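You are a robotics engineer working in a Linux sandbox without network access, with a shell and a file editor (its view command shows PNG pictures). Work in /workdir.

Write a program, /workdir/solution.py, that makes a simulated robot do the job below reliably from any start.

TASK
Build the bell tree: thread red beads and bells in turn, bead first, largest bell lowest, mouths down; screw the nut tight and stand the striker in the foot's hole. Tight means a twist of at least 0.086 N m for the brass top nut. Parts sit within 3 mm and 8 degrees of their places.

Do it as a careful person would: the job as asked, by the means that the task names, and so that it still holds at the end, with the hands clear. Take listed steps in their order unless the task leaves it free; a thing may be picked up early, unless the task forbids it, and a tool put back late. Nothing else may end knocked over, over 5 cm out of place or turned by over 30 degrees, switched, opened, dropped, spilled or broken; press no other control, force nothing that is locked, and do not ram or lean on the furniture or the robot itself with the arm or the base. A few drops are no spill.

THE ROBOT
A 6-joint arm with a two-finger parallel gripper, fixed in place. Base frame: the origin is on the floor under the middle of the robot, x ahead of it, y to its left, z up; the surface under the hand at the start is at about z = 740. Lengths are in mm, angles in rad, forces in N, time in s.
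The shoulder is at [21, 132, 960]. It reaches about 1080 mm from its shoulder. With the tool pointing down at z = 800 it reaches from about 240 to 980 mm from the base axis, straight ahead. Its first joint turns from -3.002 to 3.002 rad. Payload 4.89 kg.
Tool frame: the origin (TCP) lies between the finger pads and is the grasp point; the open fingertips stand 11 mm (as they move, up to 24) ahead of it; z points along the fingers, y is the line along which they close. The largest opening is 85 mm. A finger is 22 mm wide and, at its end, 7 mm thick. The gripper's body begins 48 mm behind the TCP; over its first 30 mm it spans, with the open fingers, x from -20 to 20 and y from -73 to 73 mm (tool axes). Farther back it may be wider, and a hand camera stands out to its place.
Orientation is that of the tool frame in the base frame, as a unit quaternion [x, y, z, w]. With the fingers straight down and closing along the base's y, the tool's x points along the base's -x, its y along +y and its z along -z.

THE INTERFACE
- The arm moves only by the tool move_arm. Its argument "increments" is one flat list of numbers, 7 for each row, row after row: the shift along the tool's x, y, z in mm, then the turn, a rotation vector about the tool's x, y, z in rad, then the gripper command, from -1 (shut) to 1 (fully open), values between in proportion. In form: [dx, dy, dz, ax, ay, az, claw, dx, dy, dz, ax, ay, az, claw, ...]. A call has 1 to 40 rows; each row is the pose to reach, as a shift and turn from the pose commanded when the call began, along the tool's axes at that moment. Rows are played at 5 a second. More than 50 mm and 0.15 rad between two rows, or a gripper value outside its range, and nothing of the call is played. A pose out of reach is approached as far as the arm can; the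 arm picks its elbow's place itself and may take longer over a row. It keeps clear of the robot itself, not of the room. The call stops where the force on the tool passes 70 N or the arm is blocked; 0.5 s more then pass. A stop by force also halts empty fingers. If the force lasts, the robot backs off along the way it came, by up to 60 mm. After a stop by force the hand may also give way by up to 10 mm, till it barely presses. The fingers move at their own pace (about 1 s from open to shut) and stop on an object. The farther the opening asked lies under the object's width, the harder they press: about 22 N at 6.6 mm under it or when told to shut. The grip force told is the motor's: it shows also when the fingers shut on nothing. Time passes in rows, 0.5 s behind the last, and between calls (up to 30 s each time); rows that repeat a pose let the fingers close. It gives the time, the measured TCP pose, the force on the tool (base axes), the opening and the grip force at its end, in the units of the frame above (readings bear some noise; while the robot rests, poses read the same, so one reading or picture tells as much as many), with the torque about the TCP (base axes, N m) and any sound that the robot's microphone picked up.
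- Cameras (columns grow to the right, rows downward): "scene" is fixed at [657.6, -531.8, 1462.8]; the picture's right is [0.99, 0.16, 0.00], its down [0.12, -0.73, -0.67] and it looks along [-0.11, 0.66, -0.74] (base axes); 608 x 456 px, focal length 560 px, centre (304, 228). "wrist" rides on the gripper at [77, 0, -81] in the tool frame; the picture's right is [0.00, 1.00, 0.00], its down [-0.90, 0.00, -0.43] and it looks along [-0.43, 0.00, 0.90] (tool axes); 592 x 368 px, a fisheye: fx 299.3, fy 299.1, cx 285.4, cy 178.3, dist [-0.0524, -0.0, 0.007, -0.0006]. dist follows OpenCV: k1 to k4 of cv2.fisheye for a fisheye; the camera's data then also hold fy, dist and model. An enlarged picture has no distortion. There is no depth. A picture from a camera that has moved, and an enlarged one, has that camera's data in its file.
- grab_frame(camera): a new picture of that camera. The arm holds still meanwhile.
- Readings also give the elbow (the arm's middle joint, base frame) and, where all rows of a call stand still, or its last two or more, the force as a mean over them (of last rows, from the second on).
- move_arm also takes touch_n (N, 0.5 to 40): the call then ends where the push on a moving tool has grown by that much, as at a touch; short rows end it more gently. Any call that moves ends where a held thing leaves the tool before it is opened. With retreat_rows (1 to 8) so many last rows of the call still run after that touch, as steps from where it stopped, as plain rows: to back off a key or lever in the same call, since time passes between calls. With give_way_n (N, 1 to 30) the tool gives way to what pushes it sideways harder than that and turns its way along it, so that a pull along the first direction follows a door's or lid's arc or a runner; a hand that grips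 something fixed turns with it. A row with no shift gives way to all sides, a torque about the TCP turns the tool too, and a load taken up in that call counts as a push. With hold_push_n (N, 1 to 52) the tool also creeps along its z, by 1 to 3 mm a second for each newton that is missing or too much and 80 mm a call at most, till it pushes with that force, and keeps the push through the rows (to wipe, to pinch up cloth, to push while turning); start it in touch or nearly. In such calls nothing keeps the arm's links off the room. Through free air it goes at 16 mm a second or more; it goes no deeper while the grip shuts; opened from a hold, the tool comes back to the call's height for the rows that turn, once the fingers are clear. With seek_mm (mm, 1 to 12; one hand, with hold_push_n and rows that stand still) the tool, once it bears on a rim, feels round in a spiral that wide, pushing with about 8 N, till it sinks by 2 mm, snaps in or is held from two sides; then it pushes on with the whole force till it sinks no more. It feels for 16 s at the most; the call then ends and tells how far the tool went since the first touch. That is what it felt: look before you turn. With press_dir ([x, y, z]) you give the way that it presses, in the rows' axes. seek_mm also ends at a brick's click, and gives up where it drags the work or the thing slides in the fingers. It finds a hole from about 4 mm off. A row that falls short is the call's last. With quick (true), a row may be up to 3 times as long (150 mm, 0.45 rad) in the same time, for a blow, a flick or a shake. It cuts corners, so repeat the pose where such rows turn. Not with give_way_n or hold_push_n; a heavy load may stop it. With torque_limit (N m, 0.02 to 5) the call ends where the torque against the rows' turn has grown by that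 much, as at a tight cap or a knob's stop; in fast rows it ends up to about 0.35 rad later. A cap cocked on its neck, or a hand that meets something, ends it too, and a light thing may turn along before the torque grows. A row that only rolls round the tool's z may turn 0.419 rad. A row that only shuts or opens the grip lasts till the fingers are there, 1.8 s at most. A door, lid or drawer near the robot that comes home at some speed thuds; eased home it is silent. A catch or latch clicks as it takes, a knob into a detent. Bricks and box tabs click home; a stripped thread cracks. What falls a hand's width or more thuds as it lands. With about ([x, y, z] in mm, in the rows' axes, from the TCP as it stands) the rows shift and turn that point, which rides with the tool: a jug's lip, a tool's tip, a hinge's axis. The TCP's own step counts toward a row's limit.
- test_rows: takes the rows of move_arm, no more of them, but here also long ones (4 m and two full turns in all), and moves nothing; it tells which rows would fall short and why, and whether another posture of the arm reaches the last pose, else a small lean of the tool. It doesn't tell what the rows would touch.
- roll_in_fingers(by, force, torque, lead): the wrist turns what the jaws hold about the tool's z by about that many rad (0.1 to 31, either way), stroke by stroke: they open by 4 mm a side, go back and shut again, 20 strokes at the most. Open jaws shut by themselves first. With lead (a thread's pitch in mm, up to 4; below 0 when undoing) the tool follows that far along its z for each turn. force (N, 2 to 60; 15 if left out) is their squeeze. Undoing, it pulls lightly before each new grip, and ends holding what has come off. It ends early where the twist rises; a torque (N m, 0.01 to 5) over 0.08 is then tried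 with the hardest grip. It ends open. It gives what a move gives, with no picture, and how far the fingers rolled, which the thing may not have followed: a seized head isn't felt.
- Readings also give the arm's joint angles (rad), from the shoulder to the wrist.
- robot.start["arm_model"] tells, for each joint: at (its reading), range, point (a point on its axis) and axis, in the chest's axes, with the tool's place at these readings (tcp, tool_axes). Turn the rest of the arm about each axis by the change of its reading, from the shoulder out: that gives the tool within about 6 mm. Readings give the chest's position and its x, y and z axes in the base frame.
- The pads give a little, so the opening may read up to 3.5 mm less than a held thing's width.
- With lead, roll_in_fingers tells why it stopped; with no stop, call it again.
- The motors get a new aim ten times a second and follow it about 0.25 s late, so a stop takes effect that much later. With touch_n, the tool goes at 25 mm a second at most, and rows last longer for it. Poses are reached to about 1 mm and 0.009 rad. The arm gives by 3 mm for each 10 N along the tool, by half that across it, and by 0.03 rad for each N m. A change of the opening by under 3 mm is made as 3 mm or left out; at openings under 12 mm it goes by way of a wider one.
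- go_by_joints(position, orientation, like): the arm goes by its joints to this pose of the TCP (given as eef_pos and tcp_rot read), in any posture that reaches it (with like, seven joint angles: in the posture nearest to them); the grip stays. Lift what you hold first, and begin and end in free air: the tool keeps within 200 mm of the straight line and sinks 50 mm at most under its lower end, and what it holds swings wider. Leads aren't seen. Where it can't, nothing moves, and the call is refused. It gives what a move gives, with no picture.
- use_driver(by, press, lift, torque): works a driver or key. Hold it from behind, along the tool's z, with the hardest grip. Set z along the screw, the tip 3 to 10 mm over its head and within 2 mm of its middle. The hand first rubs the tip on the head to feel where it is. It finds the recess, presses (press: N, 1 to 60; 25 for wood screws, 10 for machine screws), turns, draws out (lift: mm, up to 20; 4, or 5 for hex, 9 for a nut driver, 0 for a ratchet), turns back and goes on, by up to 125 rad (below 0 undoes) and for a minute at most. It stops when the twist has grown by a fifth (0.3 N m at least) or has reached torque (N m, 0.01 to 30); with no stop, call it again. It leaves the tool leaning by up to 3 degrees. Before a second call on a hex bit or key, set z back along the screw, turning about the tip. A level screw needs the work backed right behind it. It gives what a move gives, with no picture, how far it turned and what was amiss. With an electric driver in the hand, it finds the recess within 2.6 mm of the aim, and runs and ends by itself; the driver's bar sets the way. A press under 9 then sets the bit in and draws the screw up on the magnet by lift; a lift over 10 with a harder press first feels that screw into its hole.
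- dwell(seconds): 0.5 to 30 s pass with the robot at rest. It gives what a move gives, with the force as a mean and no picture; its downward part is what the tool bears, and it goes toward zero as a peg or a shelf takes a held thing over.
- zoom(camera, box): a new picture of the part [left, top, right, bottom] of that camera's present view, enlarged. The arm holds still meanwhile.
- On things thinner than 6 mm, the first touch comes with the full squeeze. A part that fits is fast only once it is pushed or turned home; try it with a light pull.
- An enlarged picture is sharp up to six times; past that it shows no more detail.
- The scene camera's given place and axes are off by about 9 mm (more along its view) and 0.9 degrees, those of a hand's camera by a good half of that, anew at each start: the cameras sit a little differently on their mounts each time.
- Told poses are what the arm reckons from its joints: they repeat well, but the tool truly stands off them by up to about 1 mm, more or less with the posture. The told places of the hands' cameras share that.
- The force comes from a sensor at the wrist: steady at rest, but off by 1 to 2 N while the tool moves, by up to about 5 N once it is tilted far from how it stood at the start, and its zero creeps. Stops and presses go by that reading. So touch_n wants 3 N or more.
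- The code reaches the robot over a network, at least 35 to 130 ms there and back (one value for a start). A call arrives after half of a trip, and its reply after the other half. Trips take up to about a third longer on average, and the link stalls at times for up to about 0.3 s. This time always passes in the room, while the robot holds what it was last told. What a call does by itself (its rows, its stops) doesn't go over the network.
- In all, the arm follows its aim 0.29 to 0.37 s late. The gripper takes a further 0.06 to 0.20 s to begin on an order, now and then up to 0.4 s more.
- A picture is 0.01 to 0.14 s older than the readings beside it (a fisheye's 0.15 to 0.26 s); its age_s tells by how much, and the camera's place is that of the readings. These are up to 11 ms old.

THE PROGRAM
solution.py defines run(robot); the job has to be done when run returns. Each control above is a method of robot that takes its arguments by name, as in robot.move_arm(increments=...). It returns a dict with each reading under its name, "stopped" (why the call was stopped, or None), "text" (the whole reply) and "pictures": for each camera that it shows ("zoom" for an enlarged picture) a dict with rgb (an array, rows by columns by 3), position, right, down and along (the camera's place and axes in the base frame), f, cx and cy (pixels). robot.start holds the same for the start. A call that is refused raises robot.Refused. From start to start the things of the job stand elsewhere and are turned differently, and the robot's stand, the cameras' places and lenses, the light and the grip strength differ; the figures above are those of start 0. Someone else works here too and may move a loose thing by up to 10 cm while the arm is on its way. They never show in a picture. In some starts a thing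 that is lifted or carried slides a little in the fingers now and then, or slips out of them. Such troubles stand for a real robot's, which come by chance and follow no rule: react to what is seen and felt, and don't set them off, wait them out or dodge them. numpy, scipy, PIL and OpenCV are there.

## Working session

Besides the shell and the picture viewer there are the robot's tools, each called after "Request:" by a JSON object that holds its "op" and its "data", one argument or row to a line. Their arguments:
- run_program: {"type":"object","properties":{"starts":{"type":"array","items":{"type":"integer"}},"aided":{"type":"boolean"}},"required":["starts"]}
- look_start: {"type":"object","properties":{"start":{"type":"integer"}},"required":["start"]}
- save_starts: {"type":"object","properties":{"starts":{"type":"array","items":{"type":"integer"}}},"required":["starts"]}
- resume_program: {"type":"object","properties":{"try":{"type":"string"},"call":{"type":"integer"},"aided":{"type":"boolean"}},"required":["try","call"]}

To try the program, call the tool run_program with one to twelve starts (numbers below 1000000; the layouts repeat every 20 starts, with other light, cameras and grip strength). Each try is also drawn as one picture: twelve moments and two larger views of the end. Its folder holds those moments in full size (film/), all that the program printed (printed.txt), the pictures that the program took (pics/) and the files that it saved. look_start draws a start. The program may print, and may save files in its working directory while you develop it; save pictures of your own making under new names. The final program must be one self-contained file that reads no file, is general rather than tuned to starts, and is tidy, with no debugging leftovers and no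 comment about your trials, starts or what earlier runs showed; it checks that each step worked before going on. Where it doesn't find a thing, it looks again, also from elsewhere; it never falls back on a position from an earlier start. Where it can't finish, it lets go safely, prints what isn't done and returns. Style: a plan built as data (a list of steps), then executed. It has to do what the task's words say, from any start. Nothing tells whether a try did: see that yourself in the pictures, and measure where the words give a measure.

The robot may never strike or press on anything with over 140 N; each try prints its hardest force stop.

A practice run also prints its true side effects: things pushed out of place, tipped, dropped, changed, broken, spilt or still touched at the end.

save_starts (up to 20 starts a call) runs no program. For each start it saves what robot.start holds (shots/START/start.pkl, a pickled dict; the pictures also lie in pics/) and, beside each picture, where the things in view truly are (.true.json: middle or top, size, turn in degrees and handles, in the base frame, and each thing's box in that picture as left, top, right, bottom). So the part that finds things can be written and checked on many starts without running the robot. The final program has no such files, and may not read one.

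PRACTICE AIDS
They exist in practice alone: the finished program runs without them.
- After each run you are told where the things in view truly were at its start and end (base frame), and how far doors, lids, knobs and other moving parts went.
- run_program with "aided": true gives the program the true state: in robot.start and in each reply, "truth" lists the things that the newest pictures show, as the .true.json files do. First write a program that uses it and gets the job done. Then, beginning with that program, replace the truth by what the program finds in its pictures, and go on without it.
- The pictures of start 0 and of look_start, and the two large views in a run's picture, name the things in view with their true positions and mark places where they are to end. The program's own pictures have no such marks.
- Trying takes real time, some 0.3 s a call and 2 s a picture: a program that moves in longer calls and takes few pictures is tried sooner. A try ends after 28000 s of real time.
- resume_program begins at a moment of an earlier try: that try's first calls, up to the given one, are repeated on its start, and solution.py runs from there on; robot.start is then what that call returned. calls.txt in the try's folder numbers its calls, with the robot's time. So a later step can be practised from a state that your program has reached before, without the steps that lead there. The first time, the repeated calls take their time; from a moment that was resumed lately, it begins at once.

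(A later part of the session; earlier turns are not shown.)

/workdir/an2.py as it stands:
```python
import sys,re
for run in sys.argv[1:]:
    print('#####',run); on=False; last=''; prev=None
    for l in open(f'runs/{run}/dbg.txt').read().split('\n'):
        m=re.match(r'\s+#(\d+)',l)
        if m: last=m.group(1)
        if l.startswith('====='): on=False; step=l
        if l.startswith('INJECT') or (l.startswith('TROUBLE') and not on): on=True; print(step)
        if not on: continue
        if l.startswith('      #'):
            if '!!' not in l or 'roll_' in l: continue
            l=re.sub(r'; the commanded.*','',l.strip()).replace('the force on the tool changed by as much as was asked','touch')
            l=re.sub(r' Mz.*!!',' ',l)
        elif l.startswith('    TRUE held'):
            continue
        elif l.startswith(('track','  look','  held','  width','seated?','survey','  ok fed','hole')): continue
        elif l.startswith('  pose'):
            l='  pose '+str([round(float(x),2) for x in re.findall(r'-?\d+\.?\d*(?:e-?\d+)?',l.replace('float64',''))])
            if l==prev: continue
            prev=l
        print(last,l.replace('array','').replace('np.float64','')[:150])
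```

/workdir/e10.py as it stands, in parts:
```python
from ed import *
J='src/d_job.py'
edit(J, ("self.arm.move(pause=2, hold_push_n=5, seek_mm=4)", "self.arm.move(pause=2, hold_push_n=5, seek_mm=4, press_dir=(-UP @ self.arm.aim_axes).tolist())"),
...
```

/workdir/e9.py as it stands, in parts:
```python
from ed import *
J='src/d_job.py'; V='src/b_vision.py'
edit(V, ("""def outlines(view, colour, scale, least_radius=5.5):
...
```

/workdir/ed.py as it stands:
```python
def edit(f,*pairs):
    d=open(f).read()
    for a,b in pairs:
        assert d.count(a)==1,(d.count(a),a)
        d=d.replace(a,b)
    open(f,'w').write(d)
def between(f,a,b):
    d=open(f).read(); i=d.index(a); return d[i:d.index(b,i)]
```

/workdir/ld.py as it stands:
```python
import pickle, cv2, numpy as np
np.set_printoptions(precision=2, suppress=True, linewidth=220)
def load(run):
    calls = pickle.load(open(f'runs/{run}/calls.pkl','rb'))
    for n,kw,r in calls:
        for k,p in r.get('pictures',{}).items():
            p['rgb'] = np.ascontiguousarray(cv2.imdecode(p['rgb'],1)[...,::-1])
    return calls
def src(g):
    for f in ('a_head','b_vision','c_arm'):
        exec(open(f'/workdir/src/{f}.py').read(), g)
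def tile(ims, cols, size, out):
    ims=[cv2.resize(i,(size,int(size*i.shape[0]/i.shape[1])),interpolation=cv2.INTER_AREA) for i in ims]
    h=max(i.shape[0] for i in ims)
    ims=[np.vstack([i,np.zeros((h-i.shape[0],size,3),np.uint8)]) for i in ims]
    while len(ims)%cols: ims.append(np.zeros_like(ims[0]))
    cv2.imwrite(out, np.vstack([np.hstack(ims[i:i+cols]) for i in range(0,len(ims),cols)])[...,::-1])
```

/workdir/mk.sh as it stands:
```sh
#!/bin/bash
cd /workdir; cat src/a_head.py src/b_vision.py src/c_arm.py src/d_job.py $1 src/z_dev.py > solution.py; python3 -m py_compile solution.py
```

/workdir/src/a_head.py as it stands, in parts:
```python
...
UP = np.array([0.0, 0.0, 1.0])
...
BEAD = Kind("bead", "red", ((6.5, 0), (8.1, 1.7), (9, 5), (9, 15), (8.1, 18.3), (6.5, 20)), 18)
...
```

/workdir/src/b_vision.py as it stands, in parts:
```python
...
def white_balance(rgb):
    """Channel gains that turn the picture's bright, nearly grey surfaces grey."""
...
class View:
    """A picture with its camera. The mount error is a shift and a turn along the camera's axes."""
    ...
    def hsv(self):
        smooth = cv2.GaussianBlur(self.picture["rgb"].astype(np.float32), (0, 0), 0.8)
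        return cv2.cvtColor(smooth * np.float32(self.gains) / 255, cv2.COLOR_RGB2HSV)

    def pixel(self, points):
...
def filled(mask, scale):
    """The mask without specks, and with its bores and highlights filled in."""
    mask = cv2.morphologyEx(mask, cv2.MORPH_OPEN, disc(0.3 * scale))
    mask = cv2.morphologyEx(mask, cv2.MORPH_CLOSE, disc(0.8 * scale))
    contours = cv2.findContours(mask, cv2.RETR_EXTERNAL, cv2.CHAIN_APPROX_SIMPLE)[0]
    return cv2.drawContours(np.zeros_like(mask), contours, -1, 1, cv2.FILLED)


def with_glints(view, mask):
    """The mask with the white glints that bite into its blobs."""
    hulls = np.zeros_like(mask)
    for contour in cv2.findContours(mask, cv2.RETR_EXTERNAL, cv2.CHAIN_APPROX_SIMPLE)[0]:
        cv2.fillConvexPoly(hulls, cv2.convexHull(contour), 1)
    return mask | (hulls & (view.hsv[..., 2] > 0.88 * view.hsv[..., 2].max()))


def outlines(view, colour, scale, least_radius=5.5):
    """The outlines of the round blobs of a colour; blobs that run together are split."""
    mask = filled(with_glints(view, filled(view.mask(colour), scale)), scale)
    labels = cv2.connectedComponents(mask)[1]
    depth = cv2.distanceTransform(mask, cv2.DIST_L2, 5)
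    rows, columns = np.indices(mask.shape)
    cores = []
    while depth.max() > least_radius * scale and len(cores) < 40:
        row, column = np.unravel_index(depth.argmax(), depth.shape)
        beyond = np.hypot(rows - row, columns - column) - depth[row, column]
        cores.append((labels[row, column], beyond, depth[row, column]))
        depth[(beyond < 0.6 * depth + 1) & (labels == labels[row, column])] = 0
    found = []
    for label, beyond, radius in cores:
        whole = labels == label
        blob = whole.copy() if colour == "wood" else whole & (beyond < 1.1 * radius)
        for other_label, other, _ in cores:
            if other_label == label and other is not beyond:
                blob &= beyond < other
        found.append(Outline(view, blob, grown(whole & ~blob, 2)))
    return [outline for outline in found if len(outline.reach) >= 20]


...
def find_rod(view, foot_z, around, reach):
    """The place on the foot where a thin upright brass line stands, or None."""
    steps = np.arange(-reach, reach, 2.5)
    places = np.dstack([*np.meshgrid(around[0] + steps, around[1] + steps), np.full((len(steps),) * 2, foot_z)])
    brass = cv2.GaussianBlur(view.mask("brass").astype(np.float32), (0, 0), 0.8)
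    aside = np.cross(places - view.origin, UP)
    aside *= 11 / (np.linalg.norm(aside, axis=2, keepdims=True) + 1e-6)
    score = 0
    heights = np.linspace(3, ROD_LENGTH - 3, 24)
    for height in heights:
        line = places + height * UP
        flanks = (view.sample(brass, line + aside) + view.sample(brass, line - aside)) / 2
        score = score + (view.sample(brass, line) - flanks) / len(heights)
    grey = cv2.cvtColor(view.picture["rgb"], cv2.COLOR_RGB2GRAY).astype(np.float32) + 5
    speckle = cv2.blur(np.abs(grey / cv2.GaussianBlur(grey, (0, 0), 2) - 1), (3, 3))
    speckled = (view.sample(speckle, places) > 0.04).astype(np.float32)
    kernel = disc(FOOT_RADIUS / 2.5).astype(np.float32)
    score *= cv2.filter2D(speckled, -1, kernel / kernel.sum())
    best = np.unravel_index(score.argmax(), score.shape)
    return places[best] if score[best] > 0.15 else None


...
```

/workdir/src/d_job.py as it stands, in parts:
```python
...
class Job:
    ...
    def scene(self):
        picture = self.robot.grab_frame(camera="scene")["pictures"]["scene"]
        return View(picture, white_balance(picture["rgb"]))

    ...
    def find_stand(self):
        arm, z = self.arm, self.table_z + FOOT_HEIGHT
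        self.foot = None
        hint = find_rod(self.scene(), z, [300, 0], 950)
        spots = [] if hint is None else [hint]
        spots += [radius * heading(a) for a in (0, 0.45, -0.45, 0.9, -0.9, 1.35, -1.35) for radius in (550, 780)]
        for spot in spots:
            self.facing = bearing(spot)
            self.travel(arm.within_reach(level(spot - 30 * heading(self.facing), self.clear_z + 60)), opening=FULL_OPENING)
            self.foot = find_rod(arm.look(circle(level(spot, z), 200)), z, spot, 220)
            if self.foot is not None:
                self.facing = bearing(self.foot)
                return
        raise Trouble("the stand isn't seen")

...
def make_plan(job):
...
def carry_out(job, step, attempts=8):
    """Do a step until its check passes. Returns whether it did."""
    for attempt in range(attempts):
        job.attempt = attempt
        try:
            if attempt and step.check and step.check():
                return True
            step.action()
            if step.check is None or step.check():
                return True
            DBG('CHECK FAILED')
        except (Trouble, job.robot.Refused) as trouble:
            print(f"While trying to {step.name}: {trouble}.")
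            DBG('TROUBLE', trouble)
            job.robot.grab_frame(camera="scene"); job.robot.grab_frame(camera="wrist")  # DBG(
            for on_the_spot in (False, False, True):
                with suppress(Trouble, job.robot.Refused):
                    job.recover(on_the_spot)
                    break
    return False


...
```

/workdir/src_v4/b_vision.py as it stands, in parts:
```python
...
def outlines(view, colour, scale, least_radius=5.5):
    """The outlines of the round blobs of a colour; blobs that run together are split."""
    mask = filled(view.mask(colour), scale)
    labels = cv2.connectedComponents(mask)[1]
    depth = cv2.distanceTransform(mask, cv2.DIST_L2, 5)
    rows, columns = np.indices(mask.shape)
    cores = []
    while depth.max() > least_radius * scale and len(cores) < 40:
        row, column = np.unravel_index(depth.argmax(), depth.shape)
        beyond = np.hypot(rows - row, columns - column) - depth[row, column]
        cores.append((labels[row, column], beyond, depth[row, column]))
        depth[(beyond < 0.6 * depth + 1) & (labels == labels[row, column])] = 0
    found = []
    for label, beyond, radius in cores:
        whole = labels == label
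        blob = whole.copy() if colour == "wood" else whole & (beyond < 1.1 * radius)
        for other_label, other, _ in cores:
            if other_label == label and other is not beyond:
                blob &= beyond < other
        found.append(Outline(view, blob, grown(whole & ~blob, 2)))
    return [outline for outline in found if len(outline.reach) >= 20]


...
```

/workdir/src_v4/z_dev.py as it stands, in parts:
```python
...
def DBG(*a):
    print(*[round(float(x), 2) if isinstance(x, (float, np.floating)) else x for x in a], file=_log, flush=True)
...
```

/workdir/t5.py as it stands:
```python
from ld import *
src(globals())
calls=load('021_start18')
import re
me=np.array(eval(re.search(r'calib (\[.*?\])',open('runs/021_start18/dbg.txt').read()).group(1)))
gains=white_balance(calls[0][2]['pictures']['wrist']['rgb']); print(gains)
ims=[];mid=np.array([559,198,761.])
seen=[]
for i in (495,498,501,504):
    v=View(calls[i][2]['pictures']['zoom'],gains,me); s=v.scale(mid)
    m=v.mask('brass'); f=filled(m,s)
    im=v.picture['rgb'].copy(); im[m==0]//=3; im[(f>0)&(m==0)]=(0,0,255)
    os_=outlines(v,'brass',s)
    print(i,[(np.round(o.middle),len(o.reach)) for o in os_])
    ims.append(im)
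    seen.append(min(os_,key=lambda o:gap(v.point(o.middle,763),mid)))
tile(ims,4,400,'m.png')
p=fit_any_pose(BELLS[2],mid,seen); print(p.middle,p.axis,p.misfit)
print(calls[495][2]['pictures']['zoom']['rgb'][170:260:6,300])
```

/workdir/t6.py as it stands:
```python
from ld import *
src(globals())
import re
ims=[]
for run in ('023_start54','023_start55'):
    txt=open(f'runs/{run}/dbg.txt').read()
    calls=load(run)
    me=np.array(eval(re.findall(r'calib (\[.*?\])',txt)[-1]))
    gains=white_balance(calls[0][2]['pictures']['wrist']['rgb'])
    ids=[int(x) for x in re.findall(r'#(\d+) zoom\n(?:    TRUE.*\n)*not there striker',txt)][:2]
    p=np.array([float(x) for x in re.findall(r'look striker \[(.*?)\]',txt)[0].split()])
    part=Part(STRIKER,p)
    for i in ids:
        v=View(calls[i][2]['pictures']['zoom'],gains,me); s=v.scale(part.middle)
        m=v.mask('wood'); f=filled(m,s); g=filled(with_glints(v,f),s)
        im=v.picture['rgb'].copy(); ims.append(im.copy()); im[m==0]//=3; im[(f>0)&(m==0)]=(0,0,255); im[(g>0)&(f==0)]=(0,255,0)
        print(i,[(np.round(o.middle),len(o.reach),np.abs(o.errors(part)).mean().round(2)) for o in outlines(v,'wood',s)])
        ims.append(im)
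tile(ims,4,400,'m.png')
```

View /workdir/m.png

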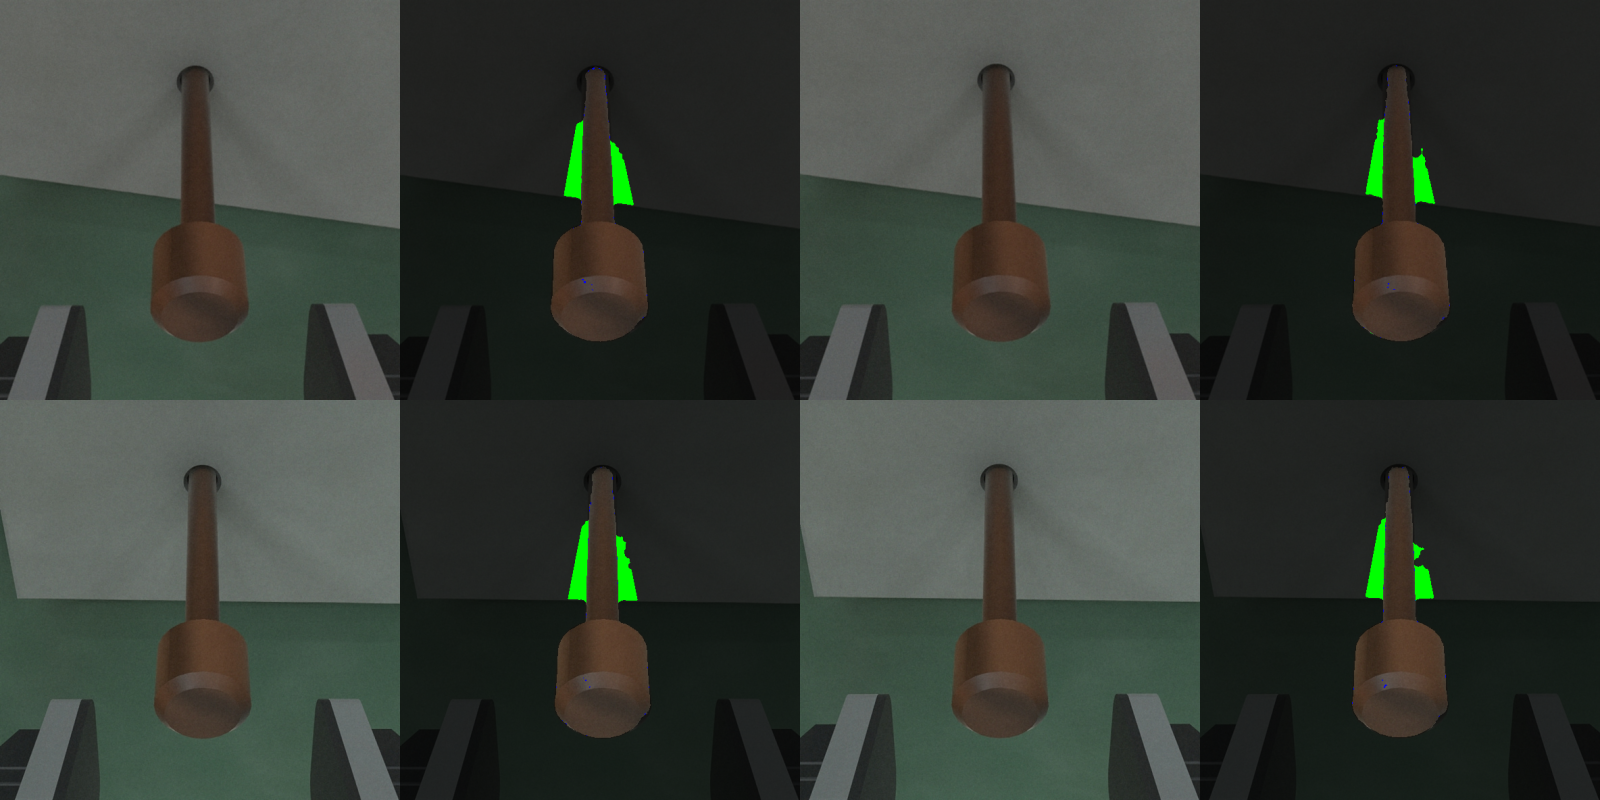

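```bash
cd /workdir && cat > t7.py <<'EOF'
from ld import *
src(globals())
calls=load('023_start57')
ims=[]
for i in (1,7):
    p=calls[i][2]['pictures']['scene']; v=View(p,white_balance(p['rgb']))
    h=find_rod(v,766,[300,0],950); print(h)
    im=p['rgb'].copy()
    if h is not None: cv2.line(im,tuple(v.pixel(h).astype(int)),tuple(v.pixel(h+171*UP).astype(int)),(255,0,255),1)
    ims.append(im)
tile(ims,2,800,'m.png')
print(calls[2][1], calls[2][2]['text'][:900])
EOF
python3 t7.py | cut -c1-700
```

```text
[-382.5  587.5  766. ]
[675. 115. 766.]
{'increments': [27.877133607691704, 28.098429100483646, -0.6367874265143239, -0.001999062415243575, -6.928758906909709e-05, -0.06922317575262643, 1.0, 55.75426721538335, 56.19685820096726, -1.273574853028875, -0.001996533788113076, -0.0001385750274815445, -0.13844634748024318, 1.0, 83.63140082307505, 84.29528730145088, -1.9103622795431987, -0.001992409151826198, -0.00020786215633013922, -0.20766951916094548, 1.0, 111.50853443076676, 112.39371640193453, -2.5471497060575228, -0.001986684664094719, -0.00027714882021174364, -0.27689269077267553, 1.0, 139.38566803845836, 140.49214550241817, -3.1839371325720736, -0.001979354927247114, -0.0003464348629763447, -0.3461158622931439, 1.0, 167.262801646
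eef_pos: [230.6, -35.8, 1033.0]
tcp_rot: [-0.33, 0.944, -0.001, 0.001]
contact_force: [0.0, 0.0, -0.2]
moment: [0.0, -0.01, 0.01]
width: 85.1
finger_force: 0.1
joint angles: [-1.084, -1.045, 0.0, 2.354, 1.312, 1.571, -1.756]
elbow: [-106.2, 327.9, 1173.0]
out of reach, approached as far as the arm can: row 10 (row 10: the arm would meet the robot's body; short by 14.0 mm and 0.017 rad)
joints allow a turn about the tool's z of: [4.712, -1.222]
chest position: [-0.1, 0.2, 960.1]
chest axes: [[1.0, 0.0, 0.0], [0.0, 1.0, 0.0], [0.0, 0.0, 1.0]]
```

View /workdir/m.png

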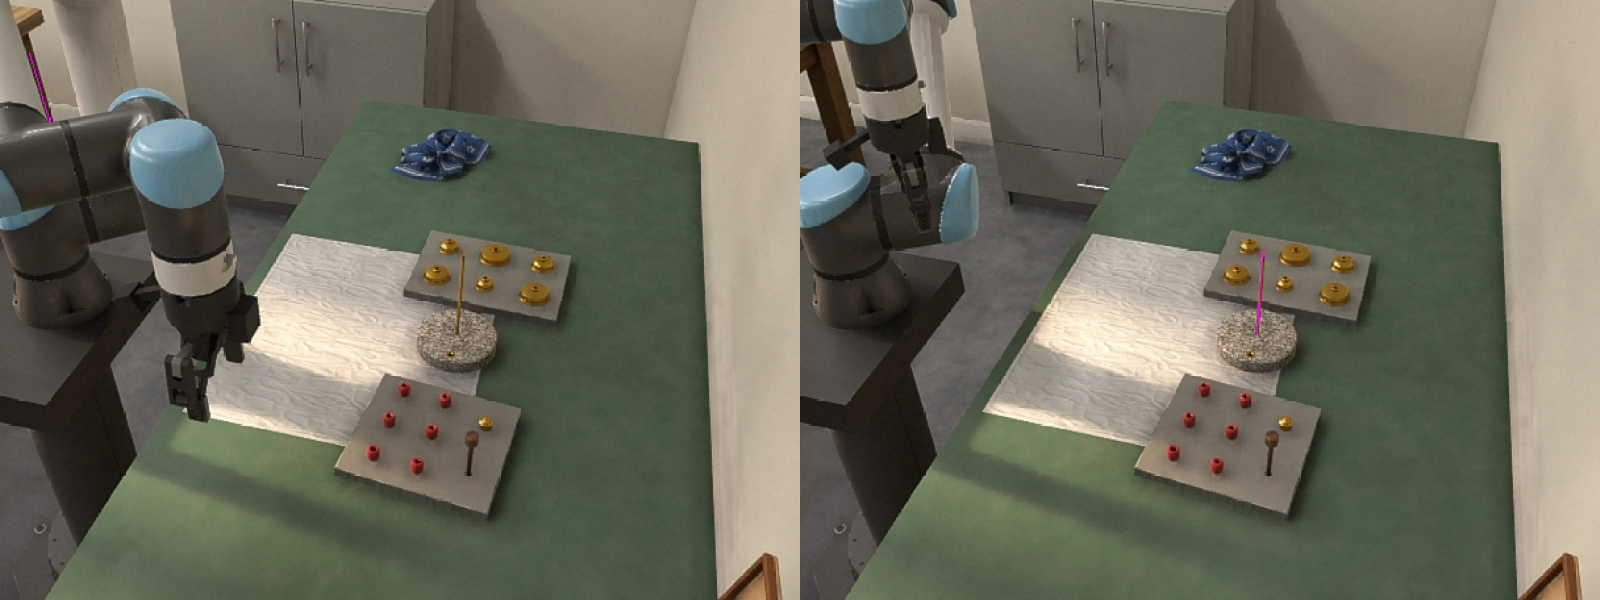

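```bash
cd /workdir && cat > e11.py <<'EOF'
from ed import *
V='src/b_vision.py'
edit(V, ("""    return mask | (hulls & (view.hsv[..., 2] > 0.88 * view.hsv[..., 2].max()))""",
"""    return mask | (hulls & (view.hsv[..., 2] > max(0.88 * view.hsv[..., 2].max(), 0.75)))"""),
("""    mask = filled(with_glints(view, filled(view.mask(colour), scale)), scale)
""", """    mask = filled(view.mask(colour), scale)
    mask = filled(with_glints(view, mask), scale) if colour == "brass" else mask
"""),
('''"""The place on the foot where a thin upright brass line stands, or None."""''',
 '''"""The place, ahead of the robot and in its reach, where a thin upright brass line stands on speckled stone; or None."""'''),
("""    score *= cv2.filter2D(speckled, -1, kernel / kernel.sum())
""", """    score *= cv2.filter2D(speckled, -1, kernel / kernel.sum())
    score *= (places[..., 0] > 100) & (np.abs(np.hypot(places[..., 0], places[..., 1]) - 650) < 330)
"""))
edit('src/d_job.py', ("find_rod(self.scene(), z, [300, 0], 950)", "find_rod(self.scene(), z, [0, 0], 980)"))
EOF
python3 e11.py && cat > t8.py <<'EOF'
from ld import *
import glob,os,re
for f in ('a_head','b_vision','c_arm'):
    exec(open(f'/workdir/src/{f}.py').read().replace("return places[best] if score[best] > 0.15 else None","return places, score"))
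for run in sorted(glob.glob('runs/02[23]_*')+glob.glob('runs/01[01]_*')):
    if not os.path.exists(run+'/calls.pkl'): continue
    calls=pickle.load(open(run+'/calls.pkl','rb'))
    c=[c for c in calls if 'scene' in c[2].get('pictures',{})][0][2]
    p=dict(c['pictures']['scene']); p['rgb']=np.ascontiguousarray(cv2.imdecode(p['rgb'],1)[...,::-1])
    t=[t for t in c.get('truth',[]) if 'stand' in t['name']]
    if not t: continue
    pl,sc=find_rod(View(p,white_balance(p['rgb'])),766,[0,0],980)
    d=np.hypot(*(pl[...,:2]-t[0]['centre'][:2]).transpose(2,0,1))
    far=sc*(d>150); b=np.unravel_index(far.argmax(),far.shape)
    print(run[5:],'true %.2f'%sc[d<50].max(),'false %.2f'%far.max(),pl[b][:2], 'off %.0f'%d.ravel()[sc.argmax()], end=' | ')
EOF
python3 t8.py; python3 t5.py | head -6; python3 t6.py
```

```text
010_start2 true 0.91 false 0.10 [680. 100.] off 17 | 010_start3 true 0.82 false 0.30 [747.5 130. ] off 15 | 010_start4 true 0.69 false 0.13 [672.5 260. ] off 9 | 010_start5 true 0.62 false 0.13 [530. 550.] off 15 | 010_start6 true 0.80 false 0.10 [820. 190.] off 9 | 010_start7 true 0.75 false 0.09 [715. 100.] off 6 | 011_start6 true 0.80 false 0.10 [820. 190.] off 9 | 011_start7 true 0.75 false 0.09 [715. 100.] off 6 | 022_start40 true 0.90 false 0.28 [847.5 182.5] off 30 | 022_start41 true 0.84 false 0.23 [667.5 132.5] off 21 | 022_start42 true 0.79 false 0.11 [702.5 107.5] off 19 | 022_start43 true 0.72 false 0.09 [630. 165.] off 21 | 022_start44 true 0.87 false 0.19 [ 557.5 -655. ] off 18 | 022_start45 true 0.57 false 0.06 [590. 565.] off 17 | 022_start46 true 0.86 false 0.24 [672.5 207.5] off 18 | 022_start47 true 0.97 false 0.16 [730.   62.5] off 18 | 022_start48 true 0.95 false 0.16 [705.  112.5] off 19 | 022_start49 true 0.84 false 0.06 [ 812.5 -175. ] off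 14 | 022_start50 true 0.89 false 0.07 [760.   47.5] off 33 | 022_start51 true 0.85 false 0.30 [507.5 147.5] off 30 | 023_start46 true 0.86 false 0.24 [672.5 207.5] off 18 | 023_start52 true 0.96 false 0.10 [662.5  82.5] off 13 | 023_start53 true 0.78 false 0.09 [742.5 212.5] off 18 | 023_start54 true 0.82 false 0.23 [802.5 197.5] off 14 | 023_start55 true 0.80 false 0.11 [857.5 137.5] off 5 | 023_start56 true 0.90 false 0.22 [ 550.  -717.5] off 14 | 023_start57 true 0.47 false 0.09 [650.  267.5] off 21 | 023_start58 true 0.78 false 0.10 [642.5 167.5] off 2 | 023_start59 true 0.77 false 0.07 [ 790. -470.] off 11 | 023_start60 true 0.90 false 0.08 [615. 305.] off 20 | 023_start61 true 0.72 false 0.10 [702.5 130. ] off 23 | 023_start62 true 0.88 false 0.32 [ 492.5 -607.5] off 34 | [0.95 1.   1.08]
495 [(array([295., 302.]), 48)]
498 [(array([329., 300.]), 48)]
501 [(array([290., 277.]), 48)]
504 [(array([259., 296.]), 48), (array([463., 581.]), 26)]
[559.49 198.29 759.62] [-0.51  0.01  0.86] 0.13658312713698095
428 [(array([292., 302.]), 48, np.float64(0.49))]
441 [(array([297., 300.]), 48, np.float64(0.54))]
428 [(array([299., 299.]), 48, np.float64(0.43))]
459 [(array([295., 298.]), 48, np.float64(0.55))]
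```

```bash
cd /workdir && ./mk.sh && python3 an2.py 023_start{46,53,57,58,59,62} | grep -v "striker\|pose \[0.0, 0.0, 6.0\]\|pose \[0.0, 0.3\|^[0-9]* $" | cut -c1-150 | head -120
```

```text
##### 023_start46
===== thread the largest bell
90 TROUBLE the largest bell slipped out of the fingers
124 #124 move_ 153.2 [703.1, 58.5, 892.5] F [0.3, 0.6, 0.0]  heard: thud
124     TRUE new largest chime bell [704.  58. 783.] tilt 0
128   ok seated largest bell ((1.963184346897492), 0.6919486774724869)
713   pose [1.6, 0.3, 6.0]
734 #734 move_ 1035.3 [708.4, -1.0, 846.6] F [0.4, 0.6, 1.1]  stopped in row 10: touch
##### 023_start53
===== thread the smallest bell
374 TROUBLE the smallest bell slipped out of the fingers
408     TRUE new smallest chime bell [650.  65. 917.] tilt 0
412   ok seated smallest bell ((2.611534891190672), 0.4608303853936769)
##### 023_start57
===== find and measure the stand
2 TROUBLE a pose was out of reach
42 tip [692.28 121.49 940.75] 0.05
44 #44 move_ 64.1 [691.9, 124.5, 961.0] F [0.3, 0.2, 0.5]  stopped in row 29: touch
48 tip [692.37 121.5  937.28] 0.04
48 calib [2.4244, -4.9263, 0.6442, -0.0033, -0.0025, 0.0043] 0.2 rise -3.47 foot [692.37 121.5  766.28]
===== thread the broad bell
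208 TROUBLE the broad bell slipped out of the fingers
242     TRUE new broad chime bell [694. 122. 837.] tilt 0
246   ok seated broad bell ((2.3963729331967443), 0.562882351291931)
##### 023_start58
===== thread the broad bell
205 TROUBLE the broad bell slipped out of the fingers
238     TRUE new broad chime bell [694.  20. 837.] tilt 0
242   ok seated broad bell ((3.1536955359031253), 0.6509278009571752)
===== thread the narrow bell
286 TROUBLE the narrow bell slipped out of the fingers
317 #317 move_ 382.1 [693.5, 20.6, 937.6] F [1.2, -0.6, -0.7]  stopped in row 16: touch
317   TOUCH at 26.74
321     TRUE new narrow chime bell [694.  20. 864.] tilt 0
325   ok seated narrow bell ((1.2208350956092318), 0.6099072395515603)
##### 023_start59
===== thread the largest bell
92 TROUBLE the largest bell slipped out of the fingers
114 examined largest bell 4 (([601.9 , 248.85, 770.04]), ([-0.  ,  0.01, -1.  ]), (759.95777981373), 0.19258801813506435)
114   pose [-1.8, 0.9, 5.62]
124 setting upright -2.23
124   pose [1.2, -1.3, 3.49]
124 set down [610.26 309.06 785.09] [607.65 299.34 758.58] -1.3
130 #130 move_ 175.4 [610.5, 309.1, 783.4] F [-0.6, -0.6, 2.8]  stopped in row 18: touch
156 #156 move_ 211.4 [577.9, 61.8, 893.4] F [0.1, -1.0, 1.0]  heard: thud
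156     TRUE new largest chime bell [579.  62. 783.] tilt 0
160   ok seated largest bell ((1.1286749304280193), 0.6511946005452937)
===== thread the narrow bell
316 TROUBLE the narrow bell slipped out of the fingers
350     TRUE new narrow chime bell [578.  62. 864.] tilt 0
354   ok seated narrow bell ((1.0706926787346447), 0.4570983550763581)
##### 023_start62
===== find and measure the stand
36 TROUBLE the rod's tip isn't seen
75 tip [659.84 -12.66 936.68] 0.03
77 #77 move_ 94.8 [660.0, -9.5, 960.0] F [-0.6, 0.3, 1.4]  stopped in row 26: touch
81 tip [659.86 -12.6  936.28] 0.02
81 calib [-0.189, -4.059, -2.4785, -0.0071, -0.0061, -0.007] 0.15 rise -0.4 foot [659.86 -12.6  765.28]
===== thread the largest bell
134 TROUBLE the largest bell slipped out of the fingers
144   pose [-0.4, 0.0, 6.0]
158 #158 move_ 185.7 [754.0, 178.1, 876.8] F [-0.5, 0.7, 0.3]  stopped in row 2: the held thing left the tool
158     TRUE new largest chime bell [754. 180. 768.] tilt 0
158 grip doubtful 25.7 1.1
159 TROUBLE the largest bell slipped out of the fingers
169   pose [1.6, 0.0, 6.0]
193 #193 move_ 229.9 [660.3, -12.7, 892.1] F [0.3, 0.4, 0.9]  heard: thud
193     TRUE new largest chime bell [660. -13. 783.] tilt 0
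197   ok seated largest bell ((1.4013733619150344), 0.6696908326081551)
===== thread the smallest bell
466 TROUBLE the smallest bell slipped out of the fingers
500     TRUE new smallest chime bell [660. -13. 917.] tilt 0
504   ok seated smallest bell ((2.594508096776167), 0.48673020582120813)
```

```bash
cd /workdir && python3 an.py $(ls runs | grep "^02[23]_\|^01[012]_") 2>/dev/null | grep "SLID\|slipped\|#####" | awk '/#####/{r=$2;next}{print r,$0}' | sed 's/chime //; s/spacer //; s/TROUBLE the //' | cut -c1-140
```

```text
010_start6    #92 SLID largest bell [-0.07 -0.15 21.9 ] -> [ 0.05 -0.23 26.7 ] tilt 0
011_start6 bead slipped out of the fingers
011_start6    #64 SLID red bead [ 0.3   0.06 26.  ] -> [ 0.16  0.11 23.9 ] tilt 0
011_start6    #85 SLID red bead [ 0.16  0.11 23.9 ] -> [ 0.19  0.18 26.2 ] tilt 1
011_start6 narrow bell slipped out of the fingers
011_start6    #424 SLID smallest bell [-0.11  0.09 25.3 ] -> [-0.08 -0.31 27.4 ] tilt 0
012_start11 largest bell slipped out of the fingers
012_start11 narrow bell slipped out of the fingers
012_start11    #313 SLID narrow bell [-0.67  0.32 24.1 ] -> [-0.94  0.33 27.5 ] tilt 0
012_start13 largest bell slipped out of the fingers
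012_start13 large bell slipped out of the fingers
012_start13 large bell slipped out of the fingers
012_start15 largest bell slipped out of the fingers
012_start15    #178 SLID large bell [-1.77 -0.31 22.8 ] -> [-1.34  0.27 26.2 ] tilt 0
012_start15    #351 SLID little bell [-5.40e-01  2.00e-02  2.47e+01] -> [-0.23 -0.   27.4 ] tilt 0
012_start16    #95 SLID largest bell [-0.57 -0.53 21.5 ] -> [-0.61 -0.84 23.5 ] tilt 0
012_start16 large bell slipped out of the fingers
012_start16 bead slipped out of the fingers
012_start16 little bell slipped out of the fingers
012_start16    #546 SLID wooden striker [  9.12  -0.97 100.23] -> [  8.77   1.06 100.54] tilt 0
012_start8    #243 SLID broad bell [-0.47 -0.21 23.8 ] -> [-0.51  0.49 28.7 ] tilt 1
012_start9    #90 SLID largest bell [ 0.35  0.18 21.7 ] -> [4.00e-02 1.70e-01 4.14e+01] tilt 0
012_start9 largest bell slipped out of the fingers
012_start9    #110 SLID largest bell [4.00e-02 1.70e-01 4.14e+01] -> [ 0.6   0.38 21.4 ] tilt 0
012_start9    #175 SLID large bell [ 0.93 -0.67 22.6 ] -> [ 0.87 -0.62 25.8 ] tilt 0
022_start40    #97 SLID largest bell [ 1.14  0.38 22.2 ] -> [ 1.5   0.81 25.2 ] tilt 0
022_start44 largest bell slipped out of the fingers
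022_start44    #153 SLID red bead [-1.14 -0.79 26.  ] -> [-1.28 -0.39 23.9 ] tilt 1
022_start45    #119 SLID red bead [ 0.49 -0.66 26.3 ] -> [ 0.72 -0.32 23.6 ] tilt 1
022_start45 narrow bell slipped out of the fingers
022_start45    #285 SLID narrow bell [-1.32 -0.54 28.32] -> [-1.61 -0.92 25.81] tilt 0
022_start46 largest bell slipped out of the fingers
022_start46    #131 SLID largest bell [-0.83 -0.31 22.1 ] -> [-6.48  0.29 30.53] tilt 152
022_start46    #133 SLID largest bell [-6.48  0.29 30.53] -> [-7.21 -1.11 27.52] tilt 153
022_start46    #134 SLID largest bell [-7.21 -1.11 27.52] -> [-6.7  -0.9  27.98] tilt 142
022_start46    #136 SLID largest bell [-6.7  -0.9  27.98] -> [-6.82 -1.01 28.31] tilt 90
022_start48    #148 SLID large bell [ 0.9   0.14 22.1 ] -> [ 1.27  0.34 24.4 ] tilt 0
022_start48    #206 SLID broad bell [ 0.89  0.54 23.4 ] -> [ 0.69  0.64 27.5 ] tilt 0
022_start48    #266 SLID narrow bell [ 0.39  0.41 24.2 ] -> [ 0.7   0.37 28.5 ] tilt 0
022_start48    #379 SLID smallest bell [ 0.58 -0.55 25.2 ] -> [ 1.32  0.42 29.01] tilt 0
022_start50    #326 SLID little bell [ 7.00e-01 -1.00e-02  2.54e+01] -> [ 0.86 -0.53 28.8 ] tilt 0
022_start50    #442 SLID wooden striker [ 10.18  -0.21 100.51] -> [ 9.61 -0.12 98.52] tilt 1
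023_start46    #90 SLID largest bell [-0.53 -0.57 21.6 ] -> [-2.00e-02 -2.70e-01  4.18e+01] tilt 0
023_start46 largest bell slipped out of the fingers
023_start46    #112 SLID largest bell [-2.00e-02 -2.70e-01  4.18e+01] -> [-0.8  -0.13 21.7 ] tilt 0
023_start46    #292 SLID narrow bell [-1.23e+00 -1.00e-02  2.44e+01] -> [-1.39  0.4  24.39] tilt 4
023_start52    #158 SLID large bell [-0.18  0.19 22.8 ] -> [-0.71  0.04 25.2 ] tilt 0
023_start53    #343 SLID red bead [-0.72  0.74 25.41] -> [-0.56 -0.14 23.2 ] tilt 0
023_start53 smallest bell slipped out of the fingers
023_start57 broad bell slipped out of the fingers
023_start57    #295 SLID narrow bell [ 0.07 -0.8  24.7 ] -> [-1.13 -0.3  25.3 ] tilt 4
023_start58    #61 SLID red bead [ 0.63 -0.06 26.4 ] -> [ 0.64 -0.47 23.7 ] tilt 1
023_start58 broad bell slipped out of the fingers
023_start58 narrow bell slipped out of the fingers
023_start58    #339 SLID red bead [ 0.8  -0.22 26.4 ] -> [ 0.49 -0.42 24.3 ] tilt 0
023_start58    #432 SLID smallest bell [ 0.41 -0.39 25.3 ] -> [ 0.7  -0.15 27.3 ] tilt 0
023_start59 largest bell slipped out of the fingers
023_start59    #123 SLID largest bell [-0.36  0.49 22.9 ] -> [ 8.53 -0.75 26.73] tilt 179
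023_start59    #126 SLID largest bell [ 8.53 -0.75 26.73] -> [ 8.92  0.44 27.01] tilt 130
023_start59    #128 SLID largest bell [ 8.92  0.44 27.01] -> [ 8.62  0.32 26.6 ] tilt 55
023_start59    #144 SLID largest bell [ 8.62  0.32 26.6 ] -> [-0.87 -0.25 22.61] tilt 0
023_start59    #204 SLID large bell [-0.32  0.14 23.8 ] -> [-0.34  0.03 28.3 ] tilt 0
023_start59 narrow bell slipped out of the fingers
023_start62 largest bell slipped out of the fingers
023_start62 largest bell slipped out of the fingers
023_start62    #248 SLID large bell [-0.52 -0.91 21.6 ] -> [ 0.03 -0.13 25.  ] tilt 0
023_start62 smallest bell slipped out of the fingers
```

```bash
cd /workdir && cat > src/y_slip.py <<'EOF'


# ---- development: let go of parts at random moments of the carry
class _Slipper:
    def __init__(s, robot):
        s._r = robot; s.rows_left = None; s.start = robot.start; s.Refused = robot.Refused
    def __getattr__(s, name):
        return getattr(s._r, name)
    def move_arm(s, increments, **kw):
        if s.rows_left is not None and kw: s.rows_left = None
        if s.rows_left is not None:
            n = len(increments) // 7
            if s.rows_left < n:
                increments = list(increments)
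                for i in range(s.rows_left, n): increments[7 * i + 6] = s.claw
                if n < 38: increments += increments[-7:] * 2
                s.rows_left = None; DBG('INJECT', s.what)
            else: s.rows_left -= n
        return s._r.move_arm(increments=increments, **kw)
_pick = Job.pick
def _pick2(self, kind):
    _pick(self, kind)
    p = 0.2 if kind is BEAD else 0.55
    if self.attempt == 0 and self.rng.random() < p:
        self.robot.rows_left = int(self.rng.integers(0, 9)); self.robot.what = kind.name
        self.robot.claw = 2 * (self.arm.width + 12) / 85 - 1
Job.pick = _pick2
def run(robot):
    job = Job(_Slipper(robot)); job.rng = np.random.default_rng(int(robot.start['pictures']['scene']['rgb'].sum()))
    for step in make_plan(job):
        DBG('=====', step.name)
        if not carry_out(job, step, 4):
            print('FAILED', step.name); DBG('FAILED'); return
    print('built')
EOF
python3 - <<'EOF'
from ed import *
edit('/workdir/src/d_job.py', ("""            print(f"While trying to {step.name}: {trouble}.")
""", """            if 'slipped' not in str(trouble):  # DBG(
                print(f"While trying to {step.name}: {trouble}.")  # DEDENT
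"""))
EOF
./mk.sh src/y_slip.py
```

```text
(no output)
```

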